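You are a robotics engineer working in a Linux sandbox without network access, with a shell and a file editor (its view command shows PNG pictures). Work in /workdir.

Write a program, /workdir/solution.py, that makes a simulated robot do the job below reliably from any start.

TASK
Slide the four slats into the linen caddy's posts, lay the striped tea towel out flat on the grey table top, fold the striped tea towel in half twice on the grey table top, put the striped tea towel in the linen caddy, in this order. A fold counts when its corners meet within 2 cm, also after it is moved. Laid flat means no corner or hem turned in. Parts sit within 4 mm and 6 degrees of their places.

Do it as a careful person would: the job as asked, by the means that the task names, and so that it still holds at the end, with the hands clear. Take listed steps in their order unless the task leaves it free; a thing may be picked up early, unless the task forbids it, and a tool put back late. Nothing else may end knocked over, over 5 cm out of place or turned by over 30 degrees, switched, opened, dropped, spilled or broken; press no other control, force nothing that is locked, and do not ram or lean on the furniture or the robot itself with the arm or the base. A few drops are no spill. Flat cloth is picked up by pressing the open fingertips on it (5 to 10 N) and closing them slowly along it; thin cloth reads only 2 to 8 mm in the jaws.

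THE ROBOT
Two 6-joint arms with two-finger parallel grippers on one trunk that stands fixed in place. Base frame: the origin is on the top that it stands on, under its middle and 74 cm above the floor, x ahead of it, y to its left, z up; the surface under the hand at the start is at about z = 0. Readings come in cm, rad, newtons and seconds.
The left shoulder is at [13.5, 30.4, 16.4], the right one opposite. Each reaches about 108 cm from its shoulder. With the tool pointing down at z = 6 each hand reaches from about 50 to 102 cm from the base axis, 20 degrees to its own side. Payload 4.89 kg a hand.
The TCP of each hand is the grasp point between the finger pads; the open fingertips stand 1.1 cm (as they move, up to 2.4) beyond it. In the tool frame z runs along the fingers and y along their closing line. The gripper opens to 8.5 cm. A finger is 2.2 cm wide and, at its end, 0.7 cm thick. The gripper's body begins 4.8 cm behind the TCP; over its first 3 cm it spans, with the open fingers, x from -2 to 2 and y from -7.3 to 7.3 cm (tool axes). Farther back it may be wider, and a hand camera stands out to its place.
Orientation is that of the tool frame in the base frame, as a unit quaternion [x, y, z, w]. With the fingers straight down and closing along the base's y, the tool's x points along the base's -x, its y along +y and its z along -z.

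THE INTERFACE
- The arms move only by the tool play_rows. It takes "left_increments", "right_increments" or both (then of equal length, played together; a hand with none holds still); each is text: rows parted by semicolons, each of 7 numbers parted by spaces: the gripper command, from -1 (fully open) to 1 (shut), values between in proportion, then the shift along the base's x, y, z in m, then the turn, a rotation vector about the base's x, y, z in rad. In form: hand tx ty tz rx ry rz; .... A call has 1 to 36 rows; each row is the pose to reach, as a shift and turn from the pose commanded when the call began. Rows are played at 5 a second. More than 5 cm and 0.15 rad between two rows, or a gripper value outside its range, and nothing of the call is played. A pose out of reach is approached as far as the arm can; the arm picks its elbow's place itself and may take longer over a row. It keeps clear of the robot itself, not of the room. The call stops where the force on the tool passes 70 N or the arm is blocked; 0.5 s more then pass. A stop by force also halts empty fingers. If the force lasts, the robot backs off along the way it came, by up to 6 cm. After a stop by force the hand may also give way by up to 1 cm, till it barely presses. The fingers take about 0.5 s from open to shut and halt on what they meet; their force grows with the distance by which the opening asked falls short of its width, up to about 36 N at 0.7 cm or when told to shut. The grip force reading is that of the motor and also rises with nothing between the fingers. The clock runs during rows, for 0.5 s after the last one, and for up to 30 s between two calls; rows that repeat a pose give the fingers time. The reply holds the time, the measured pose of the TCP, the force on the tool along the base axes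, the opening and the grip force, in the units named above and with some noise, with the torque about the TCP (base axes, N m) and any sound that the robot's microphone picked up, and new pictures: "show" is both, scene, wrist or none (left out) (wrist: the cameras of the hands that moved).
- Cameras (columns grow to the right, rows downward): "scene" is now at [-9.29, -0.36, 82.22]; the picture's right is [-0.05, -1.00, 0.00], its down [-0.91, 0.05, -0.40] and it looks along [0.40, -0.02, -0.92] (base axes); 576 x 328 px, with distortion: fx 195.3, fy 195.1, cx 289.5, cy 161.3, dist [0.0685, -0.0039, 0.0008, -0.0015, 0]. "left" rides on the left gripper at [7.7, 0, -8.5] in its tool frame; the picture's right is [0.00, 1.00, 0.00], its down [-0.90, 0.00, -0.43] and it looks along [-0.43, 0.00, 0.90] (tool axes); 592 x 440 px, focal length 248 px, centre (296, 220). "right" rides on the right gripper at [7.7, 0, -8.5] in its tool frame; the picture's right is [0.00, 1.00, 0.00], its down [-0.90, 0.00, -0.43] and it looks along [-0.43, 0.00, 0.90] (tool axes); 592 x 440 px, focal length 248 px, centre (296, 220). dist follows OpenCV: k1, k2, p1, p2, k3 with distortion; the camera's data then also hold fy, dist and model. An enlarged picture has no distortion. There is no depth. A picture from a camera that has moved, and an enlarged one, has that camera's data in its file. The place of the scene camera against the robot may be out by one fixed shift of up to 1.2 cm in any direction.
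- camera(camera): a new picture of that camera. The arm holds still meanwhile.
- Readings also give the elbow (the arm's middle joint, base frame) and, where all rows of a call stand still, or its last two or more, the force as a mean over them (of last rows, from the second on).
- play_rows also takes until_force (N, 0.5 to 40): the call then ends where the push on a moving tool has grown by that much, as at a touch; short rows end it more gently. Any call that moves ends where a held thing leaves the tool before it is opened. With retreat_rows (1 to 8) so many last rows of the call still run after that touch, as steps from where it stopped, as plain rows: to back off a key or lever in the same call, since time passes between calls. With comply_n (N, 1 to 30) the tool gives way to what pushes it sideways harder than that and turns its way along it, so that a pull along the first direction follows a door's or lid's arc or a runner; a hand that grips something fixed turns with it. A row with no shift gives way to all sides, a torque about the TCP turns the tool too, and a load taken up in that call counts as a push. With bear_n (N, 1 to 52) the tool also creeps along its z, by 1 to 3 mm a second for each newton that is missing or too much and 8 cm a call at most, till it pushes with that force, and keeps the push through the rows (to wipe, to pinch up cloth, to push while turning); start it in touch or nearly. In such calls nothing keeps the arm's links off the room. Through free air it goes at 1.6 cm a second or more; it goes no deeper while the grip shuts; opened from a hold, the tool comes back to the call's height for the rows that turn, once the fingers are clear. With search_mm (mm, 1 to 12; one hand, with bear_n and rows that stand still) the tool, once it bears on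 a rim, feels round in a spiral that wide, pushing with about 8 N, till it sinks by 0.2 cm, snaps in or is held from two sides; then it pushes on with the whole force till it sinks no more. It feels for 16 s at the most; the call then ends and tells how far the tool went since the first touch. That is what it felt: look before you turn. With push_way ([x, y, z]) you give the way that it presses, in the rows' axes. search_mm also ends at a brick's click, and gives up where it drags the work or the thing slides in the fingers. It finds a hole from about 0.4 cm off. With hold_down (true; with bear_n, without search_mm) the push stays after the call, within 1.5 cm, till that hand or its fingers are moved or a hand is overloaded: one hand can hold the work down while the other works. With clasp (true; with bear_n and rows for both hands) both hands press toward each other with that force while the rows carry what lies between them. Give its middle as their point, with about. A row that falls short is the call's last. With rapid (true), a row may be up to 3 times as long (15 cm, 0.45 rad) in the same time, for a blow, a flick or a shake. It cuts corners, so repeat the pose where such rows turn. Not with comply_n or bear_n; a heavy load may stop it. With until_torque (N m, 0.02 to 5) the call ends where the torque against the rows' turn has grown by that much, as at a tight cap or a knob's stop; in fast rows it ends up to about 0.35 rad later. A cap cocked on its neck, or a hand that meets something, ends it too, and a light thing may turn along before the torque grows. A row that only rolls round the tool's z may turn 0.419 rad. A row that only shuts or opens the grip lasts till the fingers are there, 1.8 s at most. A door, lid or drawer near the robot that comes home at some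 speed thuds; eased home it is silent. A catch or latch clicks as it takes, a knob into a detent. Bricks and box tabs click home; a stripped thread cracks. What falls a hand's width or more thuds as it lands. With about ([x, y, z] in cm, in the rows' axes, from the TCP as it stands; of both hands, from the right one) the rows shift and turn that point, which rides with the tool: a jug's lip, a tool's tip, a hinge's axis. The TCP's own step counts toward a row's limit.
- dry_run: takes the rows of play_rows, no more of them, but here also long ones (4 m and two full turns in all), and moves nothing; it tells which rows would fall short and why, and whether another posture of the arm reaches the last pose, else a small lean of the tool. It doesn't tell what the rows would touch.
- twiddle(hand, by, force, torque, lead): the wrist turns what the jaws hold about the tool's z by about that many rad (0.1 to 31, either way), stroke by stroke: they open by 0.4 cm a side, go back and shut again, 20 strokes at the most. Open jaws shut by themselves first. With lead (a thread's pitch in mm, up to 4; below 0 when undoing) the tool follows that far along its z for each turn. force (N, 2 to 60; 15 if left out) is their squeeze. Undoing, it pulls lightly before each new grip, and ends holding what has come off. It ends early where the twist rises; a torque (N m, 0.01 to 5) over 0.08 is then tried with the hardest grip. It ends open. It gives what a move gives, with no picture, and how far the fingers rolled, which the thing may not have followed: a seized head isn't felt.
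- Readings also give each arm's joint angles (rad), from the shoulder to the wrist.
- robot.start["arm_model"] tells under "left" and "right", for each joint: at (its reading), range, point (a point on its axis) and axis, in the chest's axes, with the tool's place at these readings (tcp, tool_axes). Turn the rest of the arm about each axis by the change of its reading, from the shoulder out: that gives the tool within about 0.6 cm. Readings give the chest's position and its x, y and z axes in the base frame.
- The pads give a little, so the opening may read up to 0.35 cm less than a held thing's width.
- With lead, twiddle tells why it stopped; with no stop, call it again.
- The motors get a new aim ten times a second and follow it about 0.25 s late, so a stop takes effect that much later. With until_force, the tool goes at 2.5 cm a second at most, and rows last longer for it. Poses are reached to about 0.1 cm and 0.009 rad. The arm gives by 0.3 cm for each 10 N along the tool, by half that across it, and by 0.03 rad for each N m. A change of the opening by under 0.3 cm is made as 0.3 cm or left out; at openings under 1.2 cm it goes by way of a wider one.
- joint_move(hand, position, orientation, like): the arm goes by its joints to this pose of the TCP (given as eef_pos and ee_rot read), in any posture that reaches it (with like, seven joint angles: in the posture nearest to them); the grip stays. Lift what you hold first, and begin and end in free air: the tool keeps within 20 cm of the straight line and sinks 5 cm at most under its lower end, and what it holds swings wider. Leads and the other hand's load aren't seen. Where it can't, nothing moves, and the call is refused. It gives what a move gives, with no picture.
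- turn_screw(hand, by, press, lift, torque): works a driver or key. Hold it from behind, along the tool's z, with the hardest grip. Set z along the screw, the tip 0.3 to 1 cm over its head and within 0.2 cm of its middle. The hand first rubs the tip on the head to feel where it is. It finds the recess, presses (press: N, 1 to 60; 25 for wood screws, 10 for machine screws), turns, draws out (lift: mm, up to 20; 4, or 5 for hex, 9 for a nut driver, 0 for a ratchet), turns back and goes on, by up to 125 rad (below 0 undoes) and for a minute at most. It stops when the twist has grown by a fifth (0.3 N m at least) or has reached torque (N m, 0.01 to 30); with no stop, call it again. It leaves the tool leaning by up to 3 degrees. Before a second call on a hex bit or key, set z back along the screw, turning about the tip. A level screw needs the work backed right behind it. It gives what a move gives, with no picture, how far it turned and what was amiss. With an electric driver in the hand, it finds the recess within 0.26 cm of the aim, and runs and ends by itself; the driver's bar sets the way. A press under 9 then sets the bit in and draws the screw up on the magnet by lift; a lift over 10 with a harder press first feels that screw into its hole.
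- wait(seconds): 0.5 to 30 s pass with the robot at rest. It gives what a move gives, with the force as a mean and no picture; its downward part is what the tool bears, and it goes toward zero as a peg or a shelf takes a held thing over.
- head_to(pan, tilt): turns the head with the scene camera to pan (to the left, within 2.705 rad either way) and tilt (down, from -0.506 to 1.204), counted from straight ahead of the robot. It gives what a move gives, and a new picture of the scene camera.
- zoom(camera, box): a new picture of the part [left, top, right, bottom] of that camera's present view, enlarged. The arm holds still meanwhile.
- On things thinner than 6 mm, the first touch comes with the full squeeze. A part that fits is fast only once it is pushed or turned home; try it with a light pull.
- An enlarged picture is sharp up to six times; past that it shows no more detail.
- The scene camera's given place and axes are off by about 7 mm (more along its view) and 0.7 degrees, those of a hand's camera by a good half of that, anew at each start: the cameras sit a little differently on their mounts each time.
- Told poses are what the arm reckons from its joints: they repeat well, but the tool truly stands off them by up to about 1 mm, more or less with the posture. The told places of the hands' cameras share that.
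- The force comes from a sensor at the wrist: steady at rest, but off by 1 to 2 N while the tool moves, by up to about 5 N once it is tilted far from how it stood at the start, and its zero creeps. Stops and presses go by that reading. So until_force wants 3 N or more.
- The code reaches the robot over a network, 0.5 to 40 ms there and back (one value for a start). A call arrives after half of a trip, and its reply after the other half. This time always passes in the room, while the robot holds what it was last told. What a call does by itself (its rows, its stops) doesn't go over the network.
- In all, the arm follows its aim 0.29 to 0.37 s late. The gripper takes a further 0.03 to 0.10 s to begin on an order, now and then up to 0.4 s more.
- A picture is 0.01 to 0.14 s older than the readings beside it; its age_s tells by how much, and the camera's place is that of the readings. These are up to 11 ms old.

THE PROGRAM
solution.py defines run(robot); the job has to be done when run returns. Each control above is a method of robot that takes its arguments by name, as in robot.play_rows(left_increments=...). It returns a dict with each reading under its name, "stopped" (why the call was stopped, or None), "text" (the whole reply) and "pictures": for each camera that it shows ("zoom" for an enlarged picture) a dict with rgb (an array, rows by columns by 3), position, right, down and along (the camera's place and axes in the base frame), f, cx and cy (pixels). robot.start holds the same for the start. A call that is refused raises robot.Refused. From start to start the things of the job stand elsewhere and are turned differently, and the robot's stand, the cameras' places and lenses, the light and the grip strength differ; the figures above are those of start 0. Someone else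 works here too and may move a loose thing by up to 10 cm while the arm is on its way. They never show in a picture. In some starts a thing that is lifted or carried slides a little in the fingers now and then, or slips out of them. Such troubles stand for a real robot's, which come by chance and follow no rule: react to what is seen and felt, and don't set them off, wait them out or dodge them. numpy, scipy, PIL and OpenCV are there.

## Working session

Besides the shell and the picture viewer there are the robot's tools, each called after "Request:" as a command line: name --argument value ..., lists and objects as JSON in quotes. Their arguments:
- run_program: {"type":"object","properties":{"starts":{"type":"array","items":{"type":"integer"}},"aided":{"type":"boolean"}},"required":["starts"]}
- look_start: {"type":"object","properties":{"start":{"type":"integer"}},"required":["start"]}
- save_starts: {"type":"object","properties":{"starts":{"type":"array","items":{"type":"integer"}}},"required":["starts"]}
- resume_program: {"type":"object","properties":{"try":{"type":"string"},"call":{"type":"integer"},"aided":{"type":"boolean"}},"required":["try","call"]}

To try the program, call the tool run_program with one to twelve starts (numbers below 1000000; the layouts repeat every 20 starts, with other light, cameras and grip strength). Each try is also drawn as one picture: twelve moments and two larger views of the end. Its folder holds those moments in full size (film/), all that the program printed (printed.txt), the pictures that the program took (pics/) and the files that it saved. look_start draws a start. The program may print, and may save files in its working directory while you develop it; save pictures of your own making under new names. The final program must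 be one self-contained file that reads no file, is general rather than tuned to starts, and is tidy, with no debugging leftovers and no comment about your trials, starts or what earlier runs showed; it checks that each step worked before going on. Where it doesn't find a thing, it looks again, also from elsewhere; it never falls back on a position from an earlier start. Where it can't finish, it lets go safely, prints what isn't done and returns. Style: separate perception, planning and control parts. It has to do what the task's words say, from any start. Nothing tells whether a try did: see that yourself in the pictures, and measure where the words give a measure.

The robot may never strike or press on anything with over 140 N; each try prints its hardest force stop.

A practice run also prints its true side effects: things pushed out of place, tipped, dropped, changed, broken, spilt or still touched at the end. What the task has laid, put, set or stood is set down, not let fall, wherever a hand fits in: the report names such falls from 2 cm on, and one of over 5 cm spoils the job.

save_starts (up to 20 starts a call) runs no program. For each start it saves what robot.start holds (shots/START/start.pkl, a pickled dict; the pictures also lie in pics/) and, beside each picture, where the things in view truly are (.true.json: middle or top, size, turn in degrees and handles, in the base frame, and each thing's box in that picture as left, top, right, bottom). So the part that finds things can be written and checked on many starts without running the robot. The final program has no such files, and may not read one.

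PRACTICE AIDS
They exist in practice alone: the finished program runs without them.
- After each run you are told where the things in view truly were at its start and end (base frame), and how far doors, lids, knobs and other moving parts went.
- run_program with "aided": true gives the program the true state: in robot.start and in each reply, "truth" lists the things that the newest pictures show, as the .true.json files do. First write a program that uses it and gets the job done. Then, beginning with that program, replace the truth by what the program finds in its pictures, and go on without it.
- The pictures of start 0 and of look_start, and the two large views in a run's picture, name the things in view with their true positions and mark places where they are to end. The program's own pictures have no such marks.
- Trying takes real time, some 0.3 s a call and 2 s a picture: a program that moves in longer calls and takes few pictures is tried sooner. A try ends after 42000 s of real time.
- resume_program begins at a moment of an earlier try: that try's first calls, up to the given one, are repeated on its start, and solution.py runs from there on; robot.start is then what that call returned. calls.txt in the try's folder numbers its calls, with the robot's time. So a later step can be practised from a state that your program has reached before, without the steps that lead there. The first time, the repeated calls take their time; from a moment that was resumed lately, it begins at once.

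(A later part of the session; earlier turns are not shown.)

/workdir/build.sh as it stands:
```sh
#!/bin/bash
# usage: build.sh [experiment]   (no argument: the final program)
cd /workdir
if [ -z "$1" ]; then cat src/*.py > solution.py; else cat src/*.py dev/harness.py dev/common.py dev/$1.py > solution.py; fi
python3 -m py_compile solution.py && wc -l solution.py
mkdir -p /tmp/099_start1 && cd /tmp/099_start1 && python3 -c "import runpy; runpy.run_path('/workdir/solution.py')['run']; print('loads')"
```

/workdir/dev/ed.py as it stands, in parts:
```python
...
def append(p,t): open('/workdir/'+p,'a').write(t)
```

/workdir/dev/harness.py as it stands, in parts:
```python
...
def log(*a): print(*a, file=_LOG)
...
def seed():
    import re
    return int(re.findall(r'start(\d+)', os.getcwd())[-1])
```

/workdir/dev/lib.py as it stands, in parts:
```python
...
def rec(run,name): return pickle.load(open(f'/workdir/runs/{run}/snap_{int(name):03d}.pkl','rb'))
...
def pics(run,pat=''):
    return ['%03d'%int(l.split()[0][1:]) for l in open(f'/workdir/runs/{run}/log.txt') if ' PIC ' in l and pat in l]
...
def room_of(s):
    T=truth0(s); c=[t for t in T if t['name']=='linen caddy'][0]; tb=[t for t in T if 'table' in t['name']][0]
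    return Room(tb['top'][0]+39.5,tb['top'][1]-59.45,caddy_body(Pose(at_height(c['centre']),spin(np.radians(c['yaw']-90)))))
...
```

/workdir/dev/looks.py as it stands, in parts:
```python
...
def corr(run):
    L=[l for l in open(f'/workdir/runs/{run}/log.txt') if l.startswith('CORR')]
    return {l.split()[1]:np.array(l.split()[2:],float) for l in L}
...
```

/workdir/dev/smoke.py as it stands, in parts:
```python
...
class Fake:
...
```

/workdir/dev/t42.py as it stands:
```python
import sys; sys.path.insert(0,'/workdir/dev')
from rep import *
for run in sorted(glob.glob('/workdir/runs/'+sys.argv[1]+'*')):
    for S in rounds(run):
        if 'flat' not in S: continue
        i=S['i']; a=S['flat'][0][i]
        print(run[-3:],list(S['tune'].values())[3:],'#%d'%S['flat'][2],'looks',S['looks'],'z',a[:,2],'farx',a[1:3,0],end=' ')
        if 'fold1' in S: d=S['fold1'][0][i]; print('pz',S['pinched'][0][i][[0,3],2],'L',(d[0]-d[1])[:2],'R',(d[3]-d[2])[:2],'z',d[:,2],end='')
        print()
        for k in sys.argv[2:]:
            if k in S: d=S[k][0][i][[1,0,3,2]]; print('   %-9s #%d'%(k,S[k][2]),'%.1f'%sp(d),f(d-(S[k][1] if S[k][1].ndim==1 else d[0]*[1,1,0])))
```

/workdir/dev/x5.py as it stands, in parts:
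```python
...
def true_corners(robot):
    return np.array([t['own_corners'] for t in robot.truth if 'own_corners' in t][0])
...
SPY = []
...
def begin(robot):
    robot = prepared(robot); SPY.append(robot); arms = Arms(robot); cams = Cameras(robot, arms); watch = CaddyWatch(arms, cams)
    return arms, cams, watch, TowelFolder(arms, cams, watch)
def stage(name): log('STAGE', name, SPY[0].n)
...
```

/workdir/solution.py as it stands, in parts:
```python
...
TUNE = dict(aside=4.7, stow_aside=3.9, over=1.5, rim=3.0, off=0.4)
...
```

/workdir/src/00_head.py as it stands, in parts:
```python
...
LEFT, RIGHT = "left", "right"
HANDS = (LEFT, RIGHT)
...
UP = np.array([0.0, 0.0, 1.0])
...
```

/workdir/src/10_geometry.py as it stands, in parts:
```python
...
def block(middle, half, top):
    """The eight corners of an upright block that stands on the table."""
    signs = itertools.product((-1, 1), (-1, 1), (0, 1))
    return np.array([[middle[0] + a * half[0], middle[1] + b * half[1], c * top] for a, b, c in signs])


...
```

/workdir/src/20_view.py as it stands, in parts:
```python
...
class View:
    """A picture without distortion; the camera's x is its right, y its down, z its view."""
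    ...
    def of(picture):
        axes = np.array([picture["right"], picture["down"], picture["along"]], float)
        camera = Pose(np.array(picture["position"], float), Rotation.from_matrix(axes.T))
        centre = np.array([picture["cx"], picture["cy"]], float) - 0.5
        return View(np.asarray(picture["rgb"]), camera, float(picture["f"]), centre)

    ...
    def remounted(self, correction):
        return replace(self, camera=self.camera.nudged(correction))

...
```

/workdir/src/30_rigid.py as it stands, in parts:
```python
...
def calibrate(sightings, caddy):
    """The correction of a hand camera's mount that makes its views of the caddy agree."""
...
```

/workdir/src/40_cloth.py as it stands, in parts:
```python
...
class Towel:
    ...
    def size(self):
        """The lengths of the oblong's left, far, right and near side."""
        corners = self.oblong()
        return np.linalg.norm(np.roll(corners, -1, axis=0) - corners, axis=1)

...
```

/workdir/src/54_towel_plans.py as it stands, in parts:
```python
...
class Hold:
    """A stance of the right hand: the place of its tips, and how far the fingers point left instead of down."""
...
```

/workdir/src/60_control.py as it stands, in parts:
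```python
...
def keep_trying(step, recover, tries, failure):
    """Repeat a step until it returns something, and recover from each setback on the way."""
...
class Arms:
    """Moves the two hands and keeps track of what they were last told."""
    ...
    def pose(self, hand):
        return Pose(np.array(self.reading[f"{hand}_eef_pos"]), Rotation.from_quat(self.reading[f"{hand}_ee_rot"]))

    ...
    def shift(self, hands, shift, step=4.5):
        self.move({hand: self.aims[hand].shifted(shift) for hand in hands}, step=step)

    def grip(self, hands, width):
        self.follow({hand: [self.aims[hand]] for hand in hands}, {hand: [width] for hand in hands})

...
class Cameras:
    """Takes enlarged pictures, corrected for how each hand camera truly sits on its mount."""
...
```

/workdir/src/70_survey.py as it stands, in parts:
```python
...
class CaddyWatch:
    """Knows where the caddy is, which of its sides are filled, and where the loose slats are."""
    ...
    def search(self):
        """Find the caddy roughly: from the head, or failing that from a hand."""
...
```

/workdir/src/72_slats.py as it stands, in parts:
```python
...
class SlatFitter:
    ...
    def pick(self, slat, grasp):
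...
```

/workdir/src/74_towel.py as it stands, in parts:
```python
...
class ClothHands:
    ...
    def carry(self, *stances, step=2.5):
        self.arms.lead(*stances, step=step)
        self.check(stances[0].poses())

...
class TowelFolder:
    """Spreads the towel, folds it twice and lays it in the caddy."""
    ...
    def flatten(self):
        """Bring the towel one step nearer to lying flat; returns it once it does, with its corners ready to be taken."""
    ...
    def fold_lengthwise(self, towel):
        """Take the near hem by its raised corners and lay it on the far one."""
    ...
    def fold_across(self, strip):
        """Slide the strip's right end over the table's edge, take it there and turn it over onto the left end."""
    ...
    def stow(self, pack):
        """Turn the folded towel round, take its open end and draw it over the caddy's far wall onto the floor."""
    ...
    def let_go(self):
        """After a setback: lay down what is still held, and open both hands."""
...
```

```bash
cd /workdir && cat > dev/y10.py <<'EOF'
T0 = time.time()
class TooSlow(Exception): pass
def minutes(): return (time.time() - T0) / 60
def rim_height(views, corner):
    c = true_corners(SPY[0]); z = c[np.argmin(np.linalg.norm(c[:, :2] - corner.place, axis=1)), 2]
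    log('RIM', SPY[0].n, *corner.place, *corner.hem, *corner.edge, z)
    return z if minutes() > 31 else 0.0
def go(robot):
    arms, cams, watch, f = begin(robot)
    rng = np.random.default_rng(seed()); pick = lambda *a: a[rng.integers(len(a))]
    arms.grip(HANDS, 2.2)
    watch.search(); watch.calibrate(RIGHT)
    for h in HANDS: log('CORR', h, *cams.corrections[h])
    log('CADDY', *watch.caddy.pose.place, watch.caddy.pose.yaw)
    TUNE.update(aside=[4.7, 6.0, 7.2][seed() % 3])
    fetch = f.fetch
    def timed(*a):
        if minutes() > 50: raise TooSlow()
        t = fetch(*a)
        tip, wide = pick((0.0, 3.6), (0.06, 3.6), (0.12, 3.6), (0.05, 4.9))
        TUNE.update(tip=tip, wide=wide); log('VARIANT', tip, wide)
        return t
    f.fetch = timed
    turn = f.turnover
    def turnover(hold, laid):
        while True:
            bank, early = pick((0.6, 0.0), (0.6, 1.0), (0.9, 1.0), (0.3, 0.0))
            TUNE.update(bank=bank, early=early, inset=pick(0.0, 2.0, 3.5))
            arch = turn(hold, laid)
            log('TRIAL', SPY[0].n, TUNE['aside'], bank, early, TUNE['inset'], round(-arch[3].bank, 2), laid.x, laid.y)
            if minutes() > 55: return arch
            f.hands.carry(*arch, step=2.2)
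            cams.look('scene', block((laid.x - 3, laid.y - 10), (14, 17), 0))
            back = [(0.8, 10.0, -0.6, 0.0), (0.5, 18.5, 0.0, -0.3), (0.3, 15.0, 0.9, -0.6), (0.15, 11.0, 1.25, -0.6), (0.02, 5.0, 1.15, 0.0)]
            f.hands.carry(*[Hold(hold.x + p * (laid.x - hold.x), hold.y + p * (laid.y - hold.y), z, t, 0.0, b) for p, z, t, b in back], replace(hold, z=1.0), step=3.0)
    f.turnover = turnover
    while True:
        try:
            log('TEST', TUNE)
            t = keep_trying(f.flatten, f.let_go, 30, 'x'); stage('flat')
            t = f.fold_lengthwise(t); stage('fold1')
            t = f.fold_across(t); stage('fold2')
            return
        except Setback as e:
            print('ROUND FAILED', e); log('SETBACK', e); f.let_go()
        except TooSlow:
            return
EOF
./build.sh y10 && cat dev/smoke.py | head -40 && cat > dev/smoke8.py <<'EOF'
from smoke import *
import lib
run='071_start146'
rb=Fake(); rb.dry_run=lambda **k:{'text':'every row is in reach'}; arms=Arms(rb); cams=Cameras(rb,arms); w=CaddyWatch(arms,cams); f=TowelFolder(arms,cams,w); w.caddy=room_of(146).caddy
ps=[int(p) for p in pics(run,'k/overview')]; print(ps)
V={p:View.of(rec(run,p)['pic']).remounted(corr(run)['right']) for p in ps}
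def see(*l):
    it=iter(l); cur=[None]
    def look(name,pts):
        if len(pts) and np.ptp(np.asarray(pts)[:,1])>50: cur[0]=next(it,cur[0])
        return V[cur[0]]
    cams.look=look
f.hands.touch=lambda h: arms.shift([h],-1.*UP); f.hands.tighten=lambda s:42.5; w.measure=lambda:None; f.look_into_caddy=lambda:None
see(266); print(f.flatten(),rb.t); t=f.look()
see(ps[-3]); s=f.fold_lengthwise(t); print(s.size(),rb.t)
see(ps[-2],ps[-1]); p=f.fold_across(s); print(p.size(),rb.t)
f.stow(p); print(rb.t)
EOF
cd dev && python3 smoke8.py
```

```text
2205 solution.py
loads
from looks import *
import lib
class Fake:
    class Refused(Exception): pass
    def __init__(s):
        s.start=pickle.load(open('/workdir/shots/2/start.pkl','rb')); s.r={k:v for k,v in s.start.items() if k!='pictures'}; s.r['text']=''; s.r['stopped']=None; s.t=0
    def play_rows(s,**kw):
        for h in HANDS:
            if h+'_increments' in kw:
                R=np.array([r.split() for r in kw[h+'_increments'].split(';')],float); assert len(R)<=36 and np.abs(R[:,0]).max()<=1
                D=np.diff(np.r_[np.zeros((1,7)),R],axis=0); rot=Rotation.from_rotvec(np.r_[np.zeros((1,3)),R[:,4:]])
                assert np.linalg.norm(D[:,1:4],axis=1).max()<=.05 and (rot[1:]*rot[:-1].inv()).magnitude().max()<=.15,'step'
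                s.r[h+'_eef_pos']=list(np.array(s.r[h+'_eef_pos'])+100*R[-1,1:4]); s.r[h+'_ee_rot']=list((rot[-1]*Rotation.from_quat(s.r[h+'_ee_rot'])).as_quat()); s.r[h+'_opening']=max((1-R[-1,0])*4.25,.3)
                if reach_to_spare(h,np.array(s.r[h+'_eef_pos']))<0: print('far',h,s.r[h+'_eef_pos'])
        s.t+=len(R)*.2+.7; return dict(s.r)
    def wait(s,seconds): s.t+=seconds+.5; return dict(s.r)
def towel(run,p):
    r=rec(run,p); return Towel.on_table(View.of(r['pic']).remounted(corr(run)[r['cam']]),room_of(int(run.split('start')[1])))
if __name__=='__main__':
  for run,ps in (('057_start62',(283,302,326)),('056_start44',(235,254,273))):
    rb=Fake(); arms=Arms(rb); cams=Cameras(rb,arms); cams.look=lambda *a:None; w=CaddyWatch(arms,cams); f=TowelFolder(arms,cams,w); f.room=room_of(int(run[-2:])); w.caddy=f.room.caddy
    T=[towel(run,p) for p in ps]
    f.hands.touch=lambda h: arms.shift([h],-1.5*UP); f.hands.tighten=lambda s:42.5; f.look=lambda *a:T[1]; w.measure=lambda:None; f.look_into_caddy=lambda:None
    lib.TUNE.update(low=1.3,keep=1.0,arch=[(0.2,10,.6),(.5,18,0,0,-.3)]); e=hem_ends(T[0],f.room); f.take_hem(e); f.lay_out(); f.smooth_corners(T[0]); T[0].lies_flat=lambda:False; f.smooth_corners(T[0]); print(rb.t); f.fold_lengthwise(T[0]); print(rb.t); f.fold_across(T[1]); print(rb.t); f.stow(T[2]); print(rb.t, arms.aims[RIGHT].place)
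    for t,c,i in ((T[1],FAR_RIGHT,5),(T[2],FAR_LEFT,7)): print(t.oblong().round(1).tolist(),[(p.place,p.yaw) for p in edge_slide(t,c,i,(50,-73))])
    print([[p.place.round() for p in w.viewpoints(h)][:4] for h in HANDS])
[32, 129, 146, 172, 197, 217, 237, 266, 280, 286, 306]
far left [np.float64(69.259), np.float64(-10.45), np.float64(33.422000000000004)]
None 44.5
[15.57  46.019 15.78  46.824] 77.9
[16.009 22.744 16.367 22.952] 150.20000000000005
210.70000000000007
```

Request:
run_program --starts '[160,161,162,163,164,165,166,167,168,169,170,171]' --aided true

```text
start 160: the program ran to its end; ended at 992 s after 470 calls; force stops 0; side effects: none; picture: runs/072_start160/film.png
truly, at the start (base frame, cm): linen caddy middle [49.1, 16.6, 3.2], turned 97.0 degrees; long green slat middle [45.5, 32.9, 3.3], turned -180.0 degrees; short green slat middle [45.5, 36.3, 3.3], turned -180.0 degrees; short green slat middle [45.5, 39.7, 3.3], turned -180.0 degrees; long green slat middle [45.5, 43.1, 3.3], turned -180.0 degrees; striped tea towel middle [44.3, -17.4, 2.1], its own corners [[32.4, -19.8, 0.1], [35.9, -10.3, 0.1], [41.0, -10.1, 0.1], [53.1, -24.0, 0.1]], 21% lying open; grey table top top [27.0, -1.0, 0.0], turned 90.0 degrees; linen caddy top [49.1, 16.6, 0.8], turned 97.0 degrees; slat rack middle [45.5, 38.0, 1.1], turned 90.0 degrees
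truly, at the end (base frame, cm): linen caddy middle [49.1, 16.6, 3.2], turned 97.0 degrees; long green slat middle [45.5, 32.9, 3.3], turned -180.0 degrees; short green slat middle [45.5, 36.3, 3.3], turned -180.0 degrees; short green slat middle [45.5, 39.7, 3.3], turned -180.0 degrees; long green slat middle [45.5, 43.1, 3.3], turned -180.0 degrees; striped tea towel middle [47.4, -33.1, 0.2], its own corners [[60.7, -8.1, 0.2], [36.2, -15.0, 1.2], [33.8, -56.8, 0.9], [64.7, -53.7, 1.1]], 98% lying open; grey table top top [27.0, -1.0, 0.0], turned 90.0 degrees; linen caddy top [49.1, 16.6, 0.8], turned 97.0 degrees
Setback: stopped in row 27 (left hand): the held thing left the tool; the commanded pose is now the measured one
Setback: the fingers don't get hold of the towel
Setback: stopped in row 1 (left hand): the held thing left the tool; the commanded pose is now the measured one

start 161: the program ran to its end; ended at 955 s after 388 calls; force stops 0; side effects: none; picture: runs/072_start161/film.png
truly, at the start (base frame, cm): linen caddy middle [46.4, 8.1, 3.2], turned 91.0 degrees; long green slat middle [46.7, 23.8, 3.3], turned -177.0 degrees; short green slat middle [46.6, 27.2, 3.3], turned -177.0 degrees; short green slat middle [46.4, 30.5, 3.3], turned -177.0 degrees; long green slat middle [46.2, 33.9, 3.3], turned -177.0 degrees; striped tea towel middle [44.3, -27.4, 2.1], its own corners [[32.4, -29.8, 0.1], [35.9, -20.3, 0.1], [41.0, -20.1, 0.1], [53.1, -34.0, 0.1]], 21% lying open; grey table top top [27.0, -11.0, 0.0], turned 90.0 degrees; linen caddy top [46.4, 8.1, 0.8], turned 91.0 degrees; slat rack middle [46.5, 28.9, 1.1], turned 93.0 degrees
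truly, at the end (base frame, cm): linen caddy middle [46.4, 8.1, 3.2], turned 91.0 degrees; long green slat middle [46.7, 23.8, 3.3], turned -177.0 degrees; short green slat middle [46.6, 27.2, 3.3], turned -177.0 degrees; short green slat middle [46.4, 30.5, 3.3], turned -177.0 degrees; long green slat middle [46.2, 33.9, 3.3], turned -177.0 degrees; striped tea towel middle [55.9, -37.5, 0.6], its own corners [[63.7, -27.1, 0.1], [62.9, -27.5, 0.3], [62.8, -26.7, 0.5], [63.6, -26.0, 0.2]], 26% lying open; grey table top top [27.0, -11.0, 0.0], turned 90.0 degrees; linen caddy top [46.4, 8.1, 0.8], turned 91.0 degrees; slat rack middle [46.5, 28.9, 1.1], turned 93.0 degrees
Setback: stopped in row 1 (right hand): the held thing left the tool; the commanded pose is now the measured one

start 162: the program ran to its end; ended at 977 s after 412 calls; force stops 0; side effects: none; picture: runs/072_start162/film.png
truly, at the start (base frame, cm): linen caddy middle [46.8, 7.6, 3.2], turned 90.0 degrees; long green slat middle [46.1, 24.2, 3.3], turned 174.0 degrees; short green slat middle [46.5, 27.6, 3.3], turned 174.0 degrees; short green slat middle [46.8, 31.0, 3.3], turned 174.0 degrees; long green slat middle [47.2, 34.3, 3.3], turned 174.0 degrees; striped tea towel middle [44.3, -27.4, 2.1], its own corners [[32.4, -29.8, 0.1], [35.9, -20.3, 0.1], [41.0, -20.1, 0.1], [53.1, -34.0, 0.1]], 21% lying open; grey table top top [27.0, -11.0, 0.0], turned 90.0 degrees; linen caddy top [46.8, 7.6, 0.8], turned 90.0 degrees; slat rack middle [46.7, 29.3, 1.1], turned 84.0 degrees
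truly, at the end (base frame, cm): linen caddy middle [46.8, 7.6, 3.2], turned 90.0 degrees; long green slat middle [46.1, 24.2, 3.3], turned 174.0 degrees; short green slat middle [46.5, 27.6, 3.3], turned 174.0 degrees; short green slat middle [46.8, 31.0, 3.3], turned 174.0 degrees; long green slat middle [47.2, 34.3, 3.3], turned 174.0 degrees; striped tea towel middle [58.5, -37.8, 0.7], its own corners [[64.9, -27.1, 0.1], [65.2, -27.6, 0.3], [65.7, -26.8, 0.5], [66.2, -26.0, 1.9]], 26% lying open; grey table top top [27.0, -11.0, 0.0], turned 90.0 degrees; linen caddy top [46.8, 7.6, 0.8], turned 90.0 degrees; slat rack middle [46.7, 29.3, 1.1], turned 84.0 degrees
Setback: the fingers don't get hold of the towel

start 163: the program ran to its end; ended at 1037 s after 442 calls; force stops 0; side effects: none; picture: runs/072_start163/film.png
truly, at the start (base frame, cm): linen caddy middle [46.7, 8.1, 3.2], turned 89.0 degrees; long green slat middle [48.4, 23.8, 3.3], turned -178.0 degrees; short green slat middle [48.3, 27.2, 3.3], turned -178.0 degrees; short green slat middle [48.2, 30.6, 3.3], turned -178.0 degrees; long green slat middle [48.1, 34.0, 3.3], turned -178.0 degrees; striped tea towel middle [44.3, -27.4, 2.1], its own corners [[32.4, -29.8, 0.1], [35.9, -20.3, 0.1], [41.0, -20.1, 0.1], [53.1, -34.0, 0.1]], 21% lying open; grey table top top [27.0, -11.0, 0.0], turned 90.0 degrees; linen caddy top [46.7, 8.1, 0.8], turned 89.0 degrees; slat rack middle [48.2, 28.9, 1.1], turned 92.0 degrees
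truly, at the end (base frame, cm): linen caddy middle [46.7, 8.1, 3.2], turned 89.0 degrees; long green slat middle [48.4, 23.8, 3.3], turned -178.0 degrees; short green slat middle [48.3, 27.2, 3.3], turned -178.0 degrees; short green slat middle [48.2, 30.6, 3.3], turned -178.0 degrees; long green slat middle [48.1, 34.0, 3.3], turned -178.0 degrees; striped tea towel middle [55.2, -38.3, 0.6], its own corners [[62.8, -27.3, 0.2], [62.3, -27.9, 0.3], [59.8, -27.8, 0.5], [62.5, -27.1, 0.4]], 26% lying open; grey table top top [27.0, -11.0, 0.0], turned 90.0 degrees; linen caddy top [46.7, 8.1, 0.8], turned 89.0 degrees; slat rack middle [48.2, 28.9, 1.1], turned 92.0 degrees
Setback: stopped in row 1 (left hand): the held thing left the tool; the commanded pose is now the measured one

start 164: the program ran to its end; ended at 907 s after 358 calls; force stops 0; side effects: none; picture: runs/072_start164/film.png
truly, at the start (base frame, cm): linen caddy middle [54.1, 16.8, 3.2], turned 93.0 degrees; long green slat middle [47.8, 34.2, 3.3], turned -173.0 degrees; short green slat middle [47.4, 37.6, 3.3], turned -173.0 degrees; short green slat middle [47.0, 41.0, 3.3], turned -173.0 degrees; long green slat middle [46.6, 44.3, 3.3], turned -173.0 degrees; striped tea towel middle [49.3, -17.4, 2.1], its own corners [[37.4, -19.8, 0.1], [40.9, -10.3, 0.1], [46.0, -10.1, 0.1], [58.1, -24.0, 0.1]], 21% lying open; grey table top top [32.0, -1.0, 0.0], turned 90.0 degrees; linen caddy top [54.1, 16.8, 0.8], turned 93.0 degrees; slat rack middle [47.2, 39.3, 1.1], turned 97.0 degrees
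truly, at the end (base frame, cm): linen caddy middle [54.1, 16.8, 3.2], turned 93.0 degrees; long green slat middle [47.8, 34.2, 3.3], turned -173.0 degrees; short green slat middle [47.4, 37.6, 3.3], turned -173.0 degrees; short green slat middle [47.0, 41.0, 3.3], turned -173.0 degrees; long green slat middle [46.6, 44.3, 3.3], turned -173.0 degrees; striped tea towel middle [58.6, -27.9, 0.6], its own corners [[66.8, -17.8, 0.1], [66.7, -18.4, 0.4], [61.3, -17.4, 0.1], [66.2, -18.0, 0.4]], 27% lying open; grey table top top [32.0, -1.0, 0.0], turned 90.0 degrees; linen caddy top [54.1, 16.8, 0.8], turned 93.0 degrees; slat rack middle [47.2, 39.3, 1.1], turned 97.0 degrees
Setback: the fingers don't get hold of the towel

start 165: the program ran to its end; ended at 997 s after 424 calls; force stops 0; side effects: none; picture: runs/072_start165/film.png
truly, at the start (base frame, cm): linen caddy middle [45.5, 7.5, 3.2], turned 90.0 degrees; long green slat middle [42.3, 23.8, 3.3], turned 176.0 degrees; short green slat middle [42.6, 27.2, 3.3], turned 176.0 degrees; short green slat middle [42.8, 30.6, 3.3], turned 176.0 degrees; long green slat middle [43.0, 34.0, 3.3], turned 176.0 degrees; striped tea towel middle [44.3, -27.4, 2.1], its own corners [[32.4, -29.8, 0.1], [35.9, -20.3, 0.1], [41.0, -20.1, 0.1], [53.1, -34.0, 0.1]], 21% lying open; grey table top top [27.0, -11.0, 0.0], turned 90.0 degrees; linen caddy top [45.5, 7.5, 0.8], turned 90.0 degrees; slat rack middle [42.7, 28.9, 1.1], turned 86.0 degrees
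truly, at the end (base frame, cm): linen caddy middle [45.5, 7.5, 3.2], turned 90.0 degrees; long green slat middle [42.3, 23.8, 3.3], turned 176.0 degrees; short green slat middle [42.6, 27.2, 3.3], turned 176.0 degrees; short green slat middle [42.8, 30.6, 3.3], turned 176.0 degrees; long green slat middle [43.0, 34.0, 3.3], turned 176.0 degrees; striped tea towel middle [57.6, -38.0, 0.6], its own corners [[65.8, -26.2, 0.3], [59.2, -27.9, 0.6], [64.6, -27.8, 0.3], [64.7, -27.7, 0.1]], 26% lying open; grey table top top [27.0, -11.0, 0.0], turned 90.0 degrees; linen caddy top [45.5, 7.5, 0.8], turned 90.0 degrees; slat rack middle [42.7, 28.9, 1.1], turned 86.0 degrees

start 166: the program ran to its end; ended at 993 s after 422 calls; force stops 0; side effects: none; picture: runs/072_start166/film.png
truly, at the start (base frame, cm): linen caddy middle [45.5, 7.5, 3.2], turned 90.0 degrees; long green slat middle [44.4, 23.2, 3.3], turned -176.0 degrees; short green slat middle [44.2, 26.6, 3.3], turned -176.0 degrees; short green slat middle [44.0, 30.0, 3.3], turned -176.0 degrees; long green slat middle [43.8, 33.4, 3.3], turned -176.0 degrees; striped tea towel middle [44.3, -27.4, 2.1], its own corners [[32.4, -29.8, 0.1], [35.9, -20.3, 0.1], [41.0, -20.1, 0.1], [53.1, -34.0, 0.1]], 21% lying open; grey table top top [27.0, -11.0, 0.0], turned 90.0 degrees; linen caddy top [45.5, 7.5, 0.8], turned 90.0 degrees; slat rack middle [44.1, 28.3, 1.1], turned 94.0 degrees
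truly, at the end (base frame, cm): linen caddy middle [49.0, 1.4, 3.2], turned 89.0 degrees; long green slat middle [44.4, 23.2, 3.3], turned -176.0 degrees; short green slat middle [44.2, 26.6, 3.3], turned -176.0 degrees; short green slat middle [44.0, 30.0, 3.3], turned -176.0 degrees; long green slat middle [43.8, 33.4, 3.3], turned -176.0 degrees; striped tea towel middle [57.5, -37.3, 0.6], its own corners [[64.9, -26.7, 0.1], [64.8, -26.8, 0.3], [64.5, -28.0, 0.5], [65.3, -25.6, 0.9]], 26% lying open; grey table top top [27.0, -11.0, 0.0], turned 90.0 degrees; linen caddy top [49.0, 1.4, 0.8], turned 89.0 degrees; slat rack middle [44.1, 28.3, 1.1], turned 94.0 degrees
Setback: the fingers don't get hold of the towel

start 167: the program ran to its end; ended at 1010 s after 408 calls; force stops 0; side effects: none; picture: runs/072_start167/film.png
truly, at the start (base frame, cm): linen caddy middle [40.5, 7.5, 3.2], turned 90.0 degrees; long green slat middle [42.6, 23.1, 3.3], turned -178.0 degrees; short green slat middle [42.5, 26.5, 3.3], turned -178.0 degrees; short green slat middle [42.4, 29.9, 3.3], turned -178.0 degrees; long green slat middle [42.2, 33.3, 3.3], turned -178.0 degrees; striped tea towel middle [39.3, -27.4, 2.1], its own corners [[27.4, -29.8, 0.1], [30.9, -20.3, 0.1], [36.0, -20.1, 0.1], [48.1, -34.0, 0.1]], 21% lying open; grey table top top [22.0, -11.0, 0.0], turned 90.0 degrees; linen caddy top [40.5, 7.5, 0.8], turned 90.0 degrees; slat rack middle [42.4, 28.2, 1.1], turned 92.0 degrees
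truly, at the end (base frame, cm): linen caddy middle [40.5, 7.5, 3.2], turned 90.0 degrees; long green slat middle [42.6, 23.1, 3.3], turned -178.0 degrees; short green slat middle [42.5, 26.5, 3.3], turned -178.0 degrees; short green slat middle [42.4, 29.9, 3.3], turned -178.0 degrees; long green slat middle [42.2, 33.3, 3.3], turned -178.0 degrees; striped tea towel middle [51.9, -38.1, 0.7], its own corners [[56.2, -26.6, 1.0], [59.1, -27.4, 1.4], [60.2, -27.2, 0.3], [59.8, -27.3, 0.5]], 27% lying open; grey table top top [22.0, -11.0, 0.0], turned 90.0 degrees; linen caddy top [40.5, 7.5, 0.8], turned 90.0 degrees; slat rack middle [42.4, 28.2, 1.1], turned 92.0 degrees
Setback: the fingers don't get hold of the towel

start 168: the program ran to its end; ended at 960 s after 437 calls; force stops 0; side effects: none; picture: runs/072_start168/film.png
truly, at the start (base frame, cm): linen caddy middle [48.4, 7.9, 3.2], turned 92.0 degrees; long green slat middle [44.3, 23.7, 3.3], turned -179.0 degrees; short green slat middle [44.3, 27.1, 3.3], turned -179.0 degrees; short green slat middle [44.2, 30.5, 3.3], turned -179.0 degrees; long green slat middle [44.2, 33.9, 3.3], turned -179.0 degrees; striped tea towel middle [44.3, -27.4, 2.1], its own corners [[32.4, -29.8, 0.1], [35.9, -20.3, 0.1], [41.0, -20.1, 0.1], [53.1, -34.0, 0.1]], 21% lying open; grey table top top [27.0, -11.0, 0.0], turned 90.0 degrees; linen caddy top [48.4, 7.9, 0.8], turned 92.0 degrees; slat rack middle [44.3, 28.8, 1.1], turned 91.0 degrees
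truly, at the end (base frame, cm): linen caddy middle [48.4, 7.9, 3.2], turned 92.0 degrees; long green slat middle [44.3, 23.7, 3.3], turned -179.0 degrees; short green slat middle [44.3, 27.1, 3.3], turned -179.0 degrees; short green slat middle [44.2, 30.5, 3.3], turned -179.0 degrees; long green slat middle [44.2, 33.9, 3.3], turned -179.0 degrees; striped tea towel middle [41.5, -34.2, 0.5], its own corners [[60.2, -47.2, 0.1], [32.0, -60.5, 0.1], [53.2, -22.7, 0.1], [36.6, -11.4, 1.6]], 58% lying open; grey table top top [27.0, -11.0, 0.0], turned 90.0 degrees; linen caddy top [48.4, 7.9, 0.8], turned 92.0 degrees; slat rack middle [44.3, 28.8, 1.1], turned 91.0 degrees
Setback: the towel is not in the fingers
Setback: stopped in row 1 (left hand): the held thing left the tool; the commanded pose is now the measured one

start 169: the program ran to its end; ended at 1050 s after 472 calls; force stops 0; side effects: none; picture: runs/072_start169/film.png
truly, at the start (base frame, cm): linen caddy middle [40.5, 7.5, 3.2], turned 90.0 degrees; long green slat middle [38.7, 22.7, 3.3], turned -179.0 degrees; short green slat middle [38.7, 26.1, 3.3], turned -179.0 degrees; short green slat middle [38.6, 29.5, 3.3], turned -179.0 degrees; long green slat middle [38.6, 32.9, 3.3], turned -179.0 degrees; striped tea towel middle [39.3, -27.4, 2.1], its own corners [[27.4, -29.8, 0.1], [30.9, -20.3, 0.1], [36.0, -20.1, 0.1], [48.1, -34.0, 0.1]], 21% lying open; grey table top top [22.0, -11.0, 0.0], turned 90.0 degrees; linen caddy top [40.5, 7.5, 0.8], turned 90.0 degrees; slat rack middle [38.7, 27.8, 1.1], turned 91.0 degrees
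truly, at the end (base frame, cm): linen caddy middle [40.5, 7.5, 3.2], turned 90.0 degrees; long green slat middle [38.7, 22.7, 3.3], turned -179.0 degrees; short green slat middle [38.7, 26.1, 3.3], turned -179.0 degrees; short green slat middle [38.6, 29.5, 3.3], turned -179.0 degrees; long green slat middle [38.6, 32.9, 3.3], turned -179.0 degrees; striped tea towel middle [51.3, -38.2, 0.7], its own corners [[57.9, -26.6, 1.0], [55.2, -27.5, 0.8], [58.7, -27.4, 0.3], [59.1, -28.1, 0.1]], 26% lying open; grey table top top [22.0, -11.0, 0.0], turned 90.0 degrees; linen caddy top [40.5, 7.5, 0.8], turned 90.0 degrees; slat rack middle [38.7, 27.8, 1.1], turned 91.0 degrees
Setback: stopped in row 1 (right hand): the held thing left the tool; the commanded pose is now the measured one

start 170: the program ran to its end; ended at 994 s after 461 calls; force stops 0; side effects: none; picture: runs/072_start170/film.png
truly, at the start (base frame, cm): linen caddy middle [45.5, 7.5, 3.2], turned 90.0 degrees; long green slat middle [42.0, 23.6, 3.3], turned 176.0 degrees; short green slat middle [42.3, 27.0, 3.3], turned 176.0 degrees; short green slat middle [42.5, 30.4, 3.3], turned 176.0 degrees; long green slat middle [42.8, 33.8, 3.3], turned 176.0 degrees; striped tea towel middle [44.3, -27.4, 2.1], its own corners [[32.4, -29.8, 0.1], [35.9, -20.3, 0.1], [41.0, -20.1, 0.1], [53.1, -34.0, 0.1]], 21% lying open; grey table top top [27.0, -11.0, 0.0], turned 90.0 degrees; linen caddy top [45.5, 7.5, 0.8], turned 90.0 degrees; slat rack middle [42.4, 28.7, 1.1], turned 86.0 degrees
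truly, at the end (base frame, cm): linen caddy middle [45.5, 7.5, 3.2], turned 90.0 degrees; long green slat middle [42.0, 23.6, 3.3], turned 176.0 degrees; short green slat middle [42.3, 27.0, 3.3], turned 176.0 degrees; short green slat middle [42.5, 30.4, 3.3], turned 176.0 degrees; long green slat middle [42.8, 33.8, 3.3], turned 176.0 degrees; striped tea towel middle [61.2, -32.3, 0.8], its own corners [[68.5, -26.3, 0.1], [67.5, -26.0, 0.1], [70.5, -30.6, 1.5], [68.6, -28.0, 1.0]], 25% lying open; grey table top top [27.0, -11.0, 0.0], turned 90.0 degrees; linen caddy top [45.5, 7.5, 0.8], turned 90.0 degrees; slat rack middle [42.4, 28.7, 1.1], turned 86.0 degrees
Setback: the fingers don't get hold of the towel

start 171: the program ran to its end; ended at 977 s after 420 calls; force stops 0; side effects: none; picture: runs/072_start171/film.png
truly, at the start (base frame, cm): linen caddy middle [45.5, 7.5, 3.2], turned 90.0 degrees; long green slat middle [42.7, 23.5, 3.3], turned -174.0 degrees; short green slat middle [42.3, 26.9, 3.3], turned -174.0 degrees; short green slat middle [41.9, 30.3, 3.3], turned -174.0 degrees; long green slat middle [41.6, 33.7, 3.3], turned -174.0 degrees; striped tea towel middle [44.3, -27.4, 2.1], its own corners [[32.4, -29.8, 0.1], [35.9, -20.3, 0.1], [41.0, -20.1, 0.1], [53.1, -34.0, 0.1]], 21% lying open; grey table top top [27.0, -11.0, 0.0], turned 90.0 degrees; linen caddy top [45.5, 7.5, 0.8], turned 90.0 degrees; slat rack middle [42.1, 28.6, 1.1], turned 96.0 degrees
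truly, at the end (base frame, cm): linen caddy middle [45.5, 7.5, 3.2], turned 90.0 degrees; long green slat middle [42.7, 23.5, 3.3], turned -174.0 degrees; short green slat middle [42.3, 26.9, 3.3], turned -174.0 degrees; short green slat middle [41.9, 30.3, 3.3], turned -174.0 degrees; long green slat middle [41.6, 33.7, 3.3], turned -174.0 degrees; striped tea towel middle [58.9, -38.5, 0.7], its own corners [[65.2, -27.6, 1.0], [65.0, -28.4, 1.7], [66.6, -27.3, 0.1], [66.7, -27.5, 0.2]], 27% lying open; grey table top top [27.0, -11.0, 0.0], turned 90.0 degrees; linen caddy top [45.5, 7.5, 0.8], turned 90.0 degrees; slat rack middle [42.1, 28.6, 1.1], turned 96.0 degrees
```

```bash
cd /workdir && python3 dev/seq.py 072 | grep . | sed 's/ HEM / H /g; s/flat z//g' | cut -c1-700; cat > dev/t47.py <<'EOF'
"""HEM variants -> curl"""
import sys, re, glob, ast, numpy as np, collections
G=collections.defaultdict(list); FL=collections.defaultdict(list)
for run in sorted(sum([glob.glob('/workdir/runs/%s*'%r) for r in sys.argv[1:]],[])):
    hist={}; acts=set(); prev=None; var=None
    for l in open(run+'/log.txt'):
        m=re.match(r'#(\d+) t=([\d.]+) (\S+)',l)
        if m:
            for a in ('take_hem','take_up','let_go','fold_','stow','take_corner'):
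                if a in m.group(3): acts.add(a)
        elif l.startswith('VARIANT'): var=l[8:].strip()
        elif l.startswith('#') and 'PIC' in l and '([[' in l: c=np.array(ast.literal_eval(l[l.index('([['):])[0])
        elif l.startswith('TOWEL'):
            a=float(re.search(r'area ([\d.]+)',l).group(1)); s=np.array(re.search(r'size \[([^\]]*)\]',l).group(1).split(),float); u=float(re.search(r'uneven ([\d.]+)',l).group(1))
            near=np.argsort(c[:,0])[:2]; near=near[np.argsort(-c[near,1])]
            flat=np.abs(s-[30.8,46]*2).max()<1.3 and u<1.9 and a>0.96
            if 'take_hem' in acts and 'take_up' not in acts and prev is not None:
                FL[var,'open' if prev>0.9 else 'part'].append('X' if 'let_go' in acts else ('F' if flat else 'o' if a>0.9 else 'p') if 'take_corner' not in acts else 'r')
                if a>0.9 and not acts&{'let_go','take_corner'}:
                    for h,k in zip('lr',near): G[var,'part' if prev<0.9 else 'wasup' if hist.get(k,-1)>=0.85 else 'other'].append(c[k,2])
            for k in near: hist[k]=c[k,2] if a>0.9 else -2
            prev=a; acts=set()
for k in sorted(G): print(k,' '.join('%.1f'%z for z in sorted(G[k])))
for k in sorted(FL): print(k,''.join(sorted(FL[k])))
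EOF
python3 dev/t47.py 072; python3 dev/t42.py 072 bent
```

```text
160 t=992.1 [0.21] UP [0.46] !0.0/0.29 [0.60] UP [0.51] [0.62] H [#131 a1.01 m1.6 u1.1 z1.2,0.1] H [#156 0.1,0.1] H [#186 1.3,0.7] H !0.0 [#219 1.2,0.6] UP [0.42] [0.60] H [#292 0.8,0.1] H [#325 1.4,0.2] H [#368 0.4,0.1] H !0.0/0.15 [#392 0.4,0.1] UP [0.44] [0.56] HEM
161 t=954.5 [0.21] UP [0.44] [0.86] H [#107 a1.02 m3.1 u1.9 z2.6,0.4] H !0.0 [#125 a1.03 m2.7 u2.1 z2.6,0.2] UP [0.44] [0.59] H [#197 1.3,0.1] H [#228 0.2,1.1] H [#258 1.3,0.1] H [#289 1.2,1.1] LENGTHWISE [0.52] ACROSS [0.48] ACROSS [0.27]
162 t=976.8 [0.21] UP !0.0 [0.22] UP [0.35] [0.61] H [#98 1.2,1.3] H [#130 1.1,1.2] H [#159 1.4,1.2] H [#206 a1.02 m2.3 u2.6 z0.9,1.7] H [#230 1.3,1.3] H [#261 0.8,1.5] H [#306 1.1,1.1] LENGTHWISE [0.53] ACROSS [0.49] ACROSS [0.27]
163 t=1037.0 [0.21] UP [0.47] [0.61] H [#78 1.2,1.2] H [#108 a1.02 m2.6 u2.2 z0.1,0.1] H [#131 0.1,0.1] H [#160 1.2,1.2] H !0.0/0.16 [#182 1.2,1.2] UP [0.50] [#225 1.7,0.4] H [#253 a1.01 m1.6 u1.4 z0.1,0.2] H [#276 1.4,0.9] H [#306 0.1,0.3] H [#336 1.5,1.3] LENGTHWISE [0.52] ACROSS [0.49] ACROSS [0.27]
164 t=907.1 [0.21] UP [0.41] !0.0 [0.41] UP [0.47] [#92 0.1,0.1] H [0.90] H [#141 0.1,0.2] H [#165 a0.97 m4.0 u1.5 z2.6,0.7] UP [0.41] [0.61] H [0.72] H [#250 1.1,1.1] LENGTHWISE [0.52] ACROSS [0.48] ACROSS [0.28]
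165 t=997.1 [0.21] UP [0.38] [0.63] H [#83 0.3,0.4] H [#112 1.2,0.1] H [#154 1.3,0.1] H [#195 1.1,0.3] H [#227 1.3,0.8] H [#255 1.1,1.1] H [#285 1.4,0.8] H [#313 1.1,1.3] LENGTHWISE [0.52] ACROSS [0.50] ACROSS [0.27]
166 t=992.5 [0.22] UP [0.45] [0.81] H !0.0 [0.81] UP [0.56] [0.60] H [#136 1.4,1.4] H [#166 0.5,1.8] H [#203 1.5,1.3] H [#233 0.3,1.8] H [#262 1.5,1.2] H [#292 0.7,1.8] H [#321 1.6,1.3] LENGTHWISE [0.53] ACROSS [0.49] ACROSS [0.28]
167 t=1010.0 [0.21] UP [0.48] [0.58] H [0.88] H [#103 1.4,1.6] H [#133 0.1,1.2] H [#164 1.4,1.8] H !0.0 [#198 1.4,1.7] UP [0.42] [0.57] H [0.61] H [#294 0.6,1.7] H [#323 1.7,1.2] LENGTHWISE [0.53] ACROSS [0.51] ACROSS [0.27]
168 t=959.9 [0.21] UP [0.43] [0.58] H !0.16/0.08 [0.34] UP [0.42] [0.62] H [#148 a0.98 m2.0 u1.2 z1.5,0.2] H [#169 0.1,1.0] H [#200 1.3,0.1] H [#225 0.1,1.5] H [#257 1.8,0.1] H [#302 0.1,1.5] H [#337 1.4,0.1] H [#373 0.2,1.7] H !0.0/0.03 [#397 0.2,1.7] UP [0.46]
169 t=1049.9 [0.22] UP [0.50] [0.57] H [#89 a0.97 m4.1 u1.5 z1.5,1.4] H [#110 0.1,0.1] H [#140 2.0,0.7] H [#160 1.2,0.6] H [#191 0.1,0.5] H [#230 1.2,0.7] H [#262 a1.00 m1.9 u1.7 z0.1,0.1] H !0.23/0.0 [#276 0.1,0.1] UP [0.52] [0.60] H [#335 a1.01 m1.3 u1.7 z1.1,1.5] H [#355 1.0,0.7] H [#385 1.1,1.4] LENGTHWISE [0.53] ACROSS [0.50] ACROSS [0.27]
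170 t=994.2 [0.21] UP [0.41] [0.58] H [#91 1.0,1.2] H !0.05 [#121 1.0,1.2] UP [0.57] [0.59] [0.48] [0.60] H [#231 a0.97 m1.9 u1.3 z0.1,0.2] H [#255 0.1,0.7] H [#285 0.1,1.0] H [#319 0.1,1.1] H [#350 0.1,0.8] H [#381 0.9,1.0] LENGTHWISE [0.53] ACROSS [0.48] ACROSS [0.21]
171 t=977.5 [0.21] UP [0.42] [0.58] H [#80 1.0,1.0] H [#123 0.8,1.5] H [#155 1.4,1.1] H [#194 1.0,1.4] H [#239 1.2,1.1] H [#277 a1.01 m2.4 u2.1 z2.9,1.0] H [#301 1.2,1.0] LENGTHWISE [0.52] ACROSS [0.50] ACROSS [0.26]
('0.0 3.6', 'other') 0.1 0.1 0.1 0.1 0.1 0.1 0.2 0.3 0.6 0.7 0.7 1.0 1.1 1.1 1.2
('0.0 3.6', 'part') 1.0 1.0 1.1 1.1 1.1 1.4 1.4 1.5
('0.0 3.6', 'wasup') 0.8 1.1 1.2 1.2 1.2 1.2 1.3 1.4 1.5
('0.05 4.9', 'other') 0.1 0.1 0.1 0.1 0.1 0.2 0.8 0.8 0.9 1.0 1.2 1.2 1.7
('0.05 4.9', 'part') 0.1 0.2 1.0 1.2 1.2 1.2 1.2 1.3 1.4 1.6
('0.05 4.9', 'wasup') 0.7 0.8 1.0 1.1 1.1 1.1 1.3 1.3 1.3 1.3 1.3 1.3 1.4 1.4 1.4 1.4 1.5 1.6 1.8 1.8 2.0
('0.06 3.6', 'other') 0.1 0.1 0.1 0.1 0.2 0.2 0.3 0.5 0.5 0.7 0.7 0.9 1.2 1.4 1.8
('0.06 3.6', 'part') 0.1 0.1 0.3 0.4 1.2 1.3
('0.06 3.6', 'wasup') 0.1 1.0 1.1 1.2 1.3 1.3 1.4 1.5 1.5 1.8 1.8
('0.12 3.6', 'other') 0.1 0.1 0.1 0.1 0.1 0.1 0.1 0.1 1.0 1.2
('0.12 3.6', 'part') 0.1 0.8
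('0.0 3.6', 'open') FFFFFFFFFFForrrr
('0.0 3.6', 'part') FFFoppr
('0.05 4.9', 'open') FFFFFFFFFFFFFFFFo
('0.05 4.9', 'part') FFFFop
('0.06 3.6', 'open') FFFFFFFFFFFFXXXrrrrr
('0.06 3.6', 'part') FFFXorrr
('0.12 3.6', 'open') FFFFXXXXXorrrrrrrrr
('0.12 3.6', 'part') FX
161 [0.4, 0.0, 3.6, 0.6, 0.0, 0.0, 1.15] #297 looks 11 z [1.2 0.1 1.  1.1] farx [62.7 64.1] pz [3.4 3.3] L [-0.8 -0.8] R [0.1 0.2] z [0.6 0.1 0.9 1.2]
   bent      #327 45.6 (0.6 51.3 -10.7) (-0.2 50.5 -10.3) (0.3 6.0 -10.3) (0.1 5.7 -10.9)
162 [0.4, 0.0, 3.6, 0.6, 0.0, 0.0, 1.15] #314 looks 11 z [1.1 0.1 0.1 1.1] farx [64.5 64.6] pz [3.5 3.4] L [ 0.3 -0.5] R [0.1 0.1] z [0.8 0.1 0.1 0.2]
   bent      #345 45.7 (0.0 51.3 -10.8) (0.3 50.9 -10.1) (0.1 5.6 -11.3) (0.2 5.7 -11.6)
163 [0.4, 0.0, 3.6, 0.6, 0.0, 0.0, 1.15] #344 looks 14 z [1.5 0.6 0.1 1.3] farx [61.7 64.9] pz [2.6 3.3] L [-0.4 -0.9] R [0.6 0.4] z [0.6 0.6 0.1 0.1]
   bent      #374 45.6 (0.2 51.3 -10.2) (-0.2 50.5 -10.2) (0.2 5.9 -11.2) (-0.3 5.7 -11.5)
164 [0.4, 0.0, 3.6, 0.6, 0.0, 0.0, 1.15] #258 looks 12 z [1.1 1.  0.1 1.1] farx [64. 69.] pz [3.7 3.2] L [ 0.  -0.5] R [-0.1  0.7] z [1.1 0.8 0.1 0.5]
   bent      #288 45.2 (2.0 50.7 -10.1) (1.9 50.1 -9.9) (-0.4 5.6 -11.9) (0.3 6.2 -12.6)
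165 [0.4, 0.0, 3.6, 0.6, 0.0, 0.0, 1.15] #321 looks 11 z [1.1 0.1 0.5 1.3] farx [64.8 64.5] pz [3.2 3.5] L [ 0.  -0.1] R [-0.2  0.5] z [0.3 0.1 0.4 0.5]
   bent      #351 45.6 (0.8 50.9 -10.8) (0.7 50.7 -10.6) (0.7 5.5 -10.9) (0.9 5.3 -11.2)
166 [0.4, 0.0, 3.6, 0.6, 0.0, 0.0, 1.15] #329 looks 13 z [1.6 0.5 0.1 1.3] farx [64.3 64.3] pz [3.5 3.3] L [-0.2 -0.1] R [ 0.  -0.1] z [0.5 0.3 0.1 0.3]
   bent      #357 45.7 (0.0 51.3 -10.6) (-0.2 51.2 -10.4) (0.2 5.6 -11.5) (0.2 5.8 -11.6)
167 [0.4, 0.0, 3.6, 0.6, 0.0, 0.0, 1.15] #331 looks 13 z [1.7 0.7 0.1 1.2] farx [58.1 59.4] pz [3.6 3.3] L [-0.4  0. ] R [0. 0.] z [0.5 0.4 0.1 0.5]
   bent      #363 46.0 (2.4 51.8 -10.6) (2.0 51.7 -10.4) (0.3 5.9 -11.1) (0.5 6.1 -11.4)
169 [0.4, 0.0, 3.6, 0.6, 0.0, 0.0, 1.15] #393 looks 16 z [1.1 0.1 0.2 1.4] farx [59.2 59.4] pz [3.4 3.7] L [-0.2  0.6] R [0.3 0.6] z [0.5 0.1 0.1 0.9]
   bent      #423 46.1 (0.7 50.9 -10.8) (0.5 51.4 -10.3) (0.3 5.9 -10.7) (0.1 5.3 -11.4)
170 [0.4, 0.0, 3.6, 0.6, 0.0, 0.0, 1.15] #389 looks 15 z [0.9 1.1 0.5 1. ] farx [64.4 64.8] pz [3.  2.5] L [1.2 0. ] R [-0.3  0.7] z [1.1 1.  0.4 1. ]
   bent      #417 45.1 (-0.7 50.5 -9.8) (0.6 50.6 -9.8) (0.7 5.8 -11.4) (1.0 5.5 -11.8)
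171 [0.4, 0.0, 3.6, 0.6, 0.0, 0.0, 1.15] #309 looks 10 z [1.2 0.1 0.1 1. ] farx [64.6 64.7] pz [3.5 3.5] L [ 0.1 -0.1] R [0.1 0.2] z [0.2 0.1 0.1 0.4]
   bent      #339 45.6 (2.8 51.5 -10.8) (2.9 51.3 -10.8) (0.2 6.0 -11.3) (0.1 6.4 -11.8)
```

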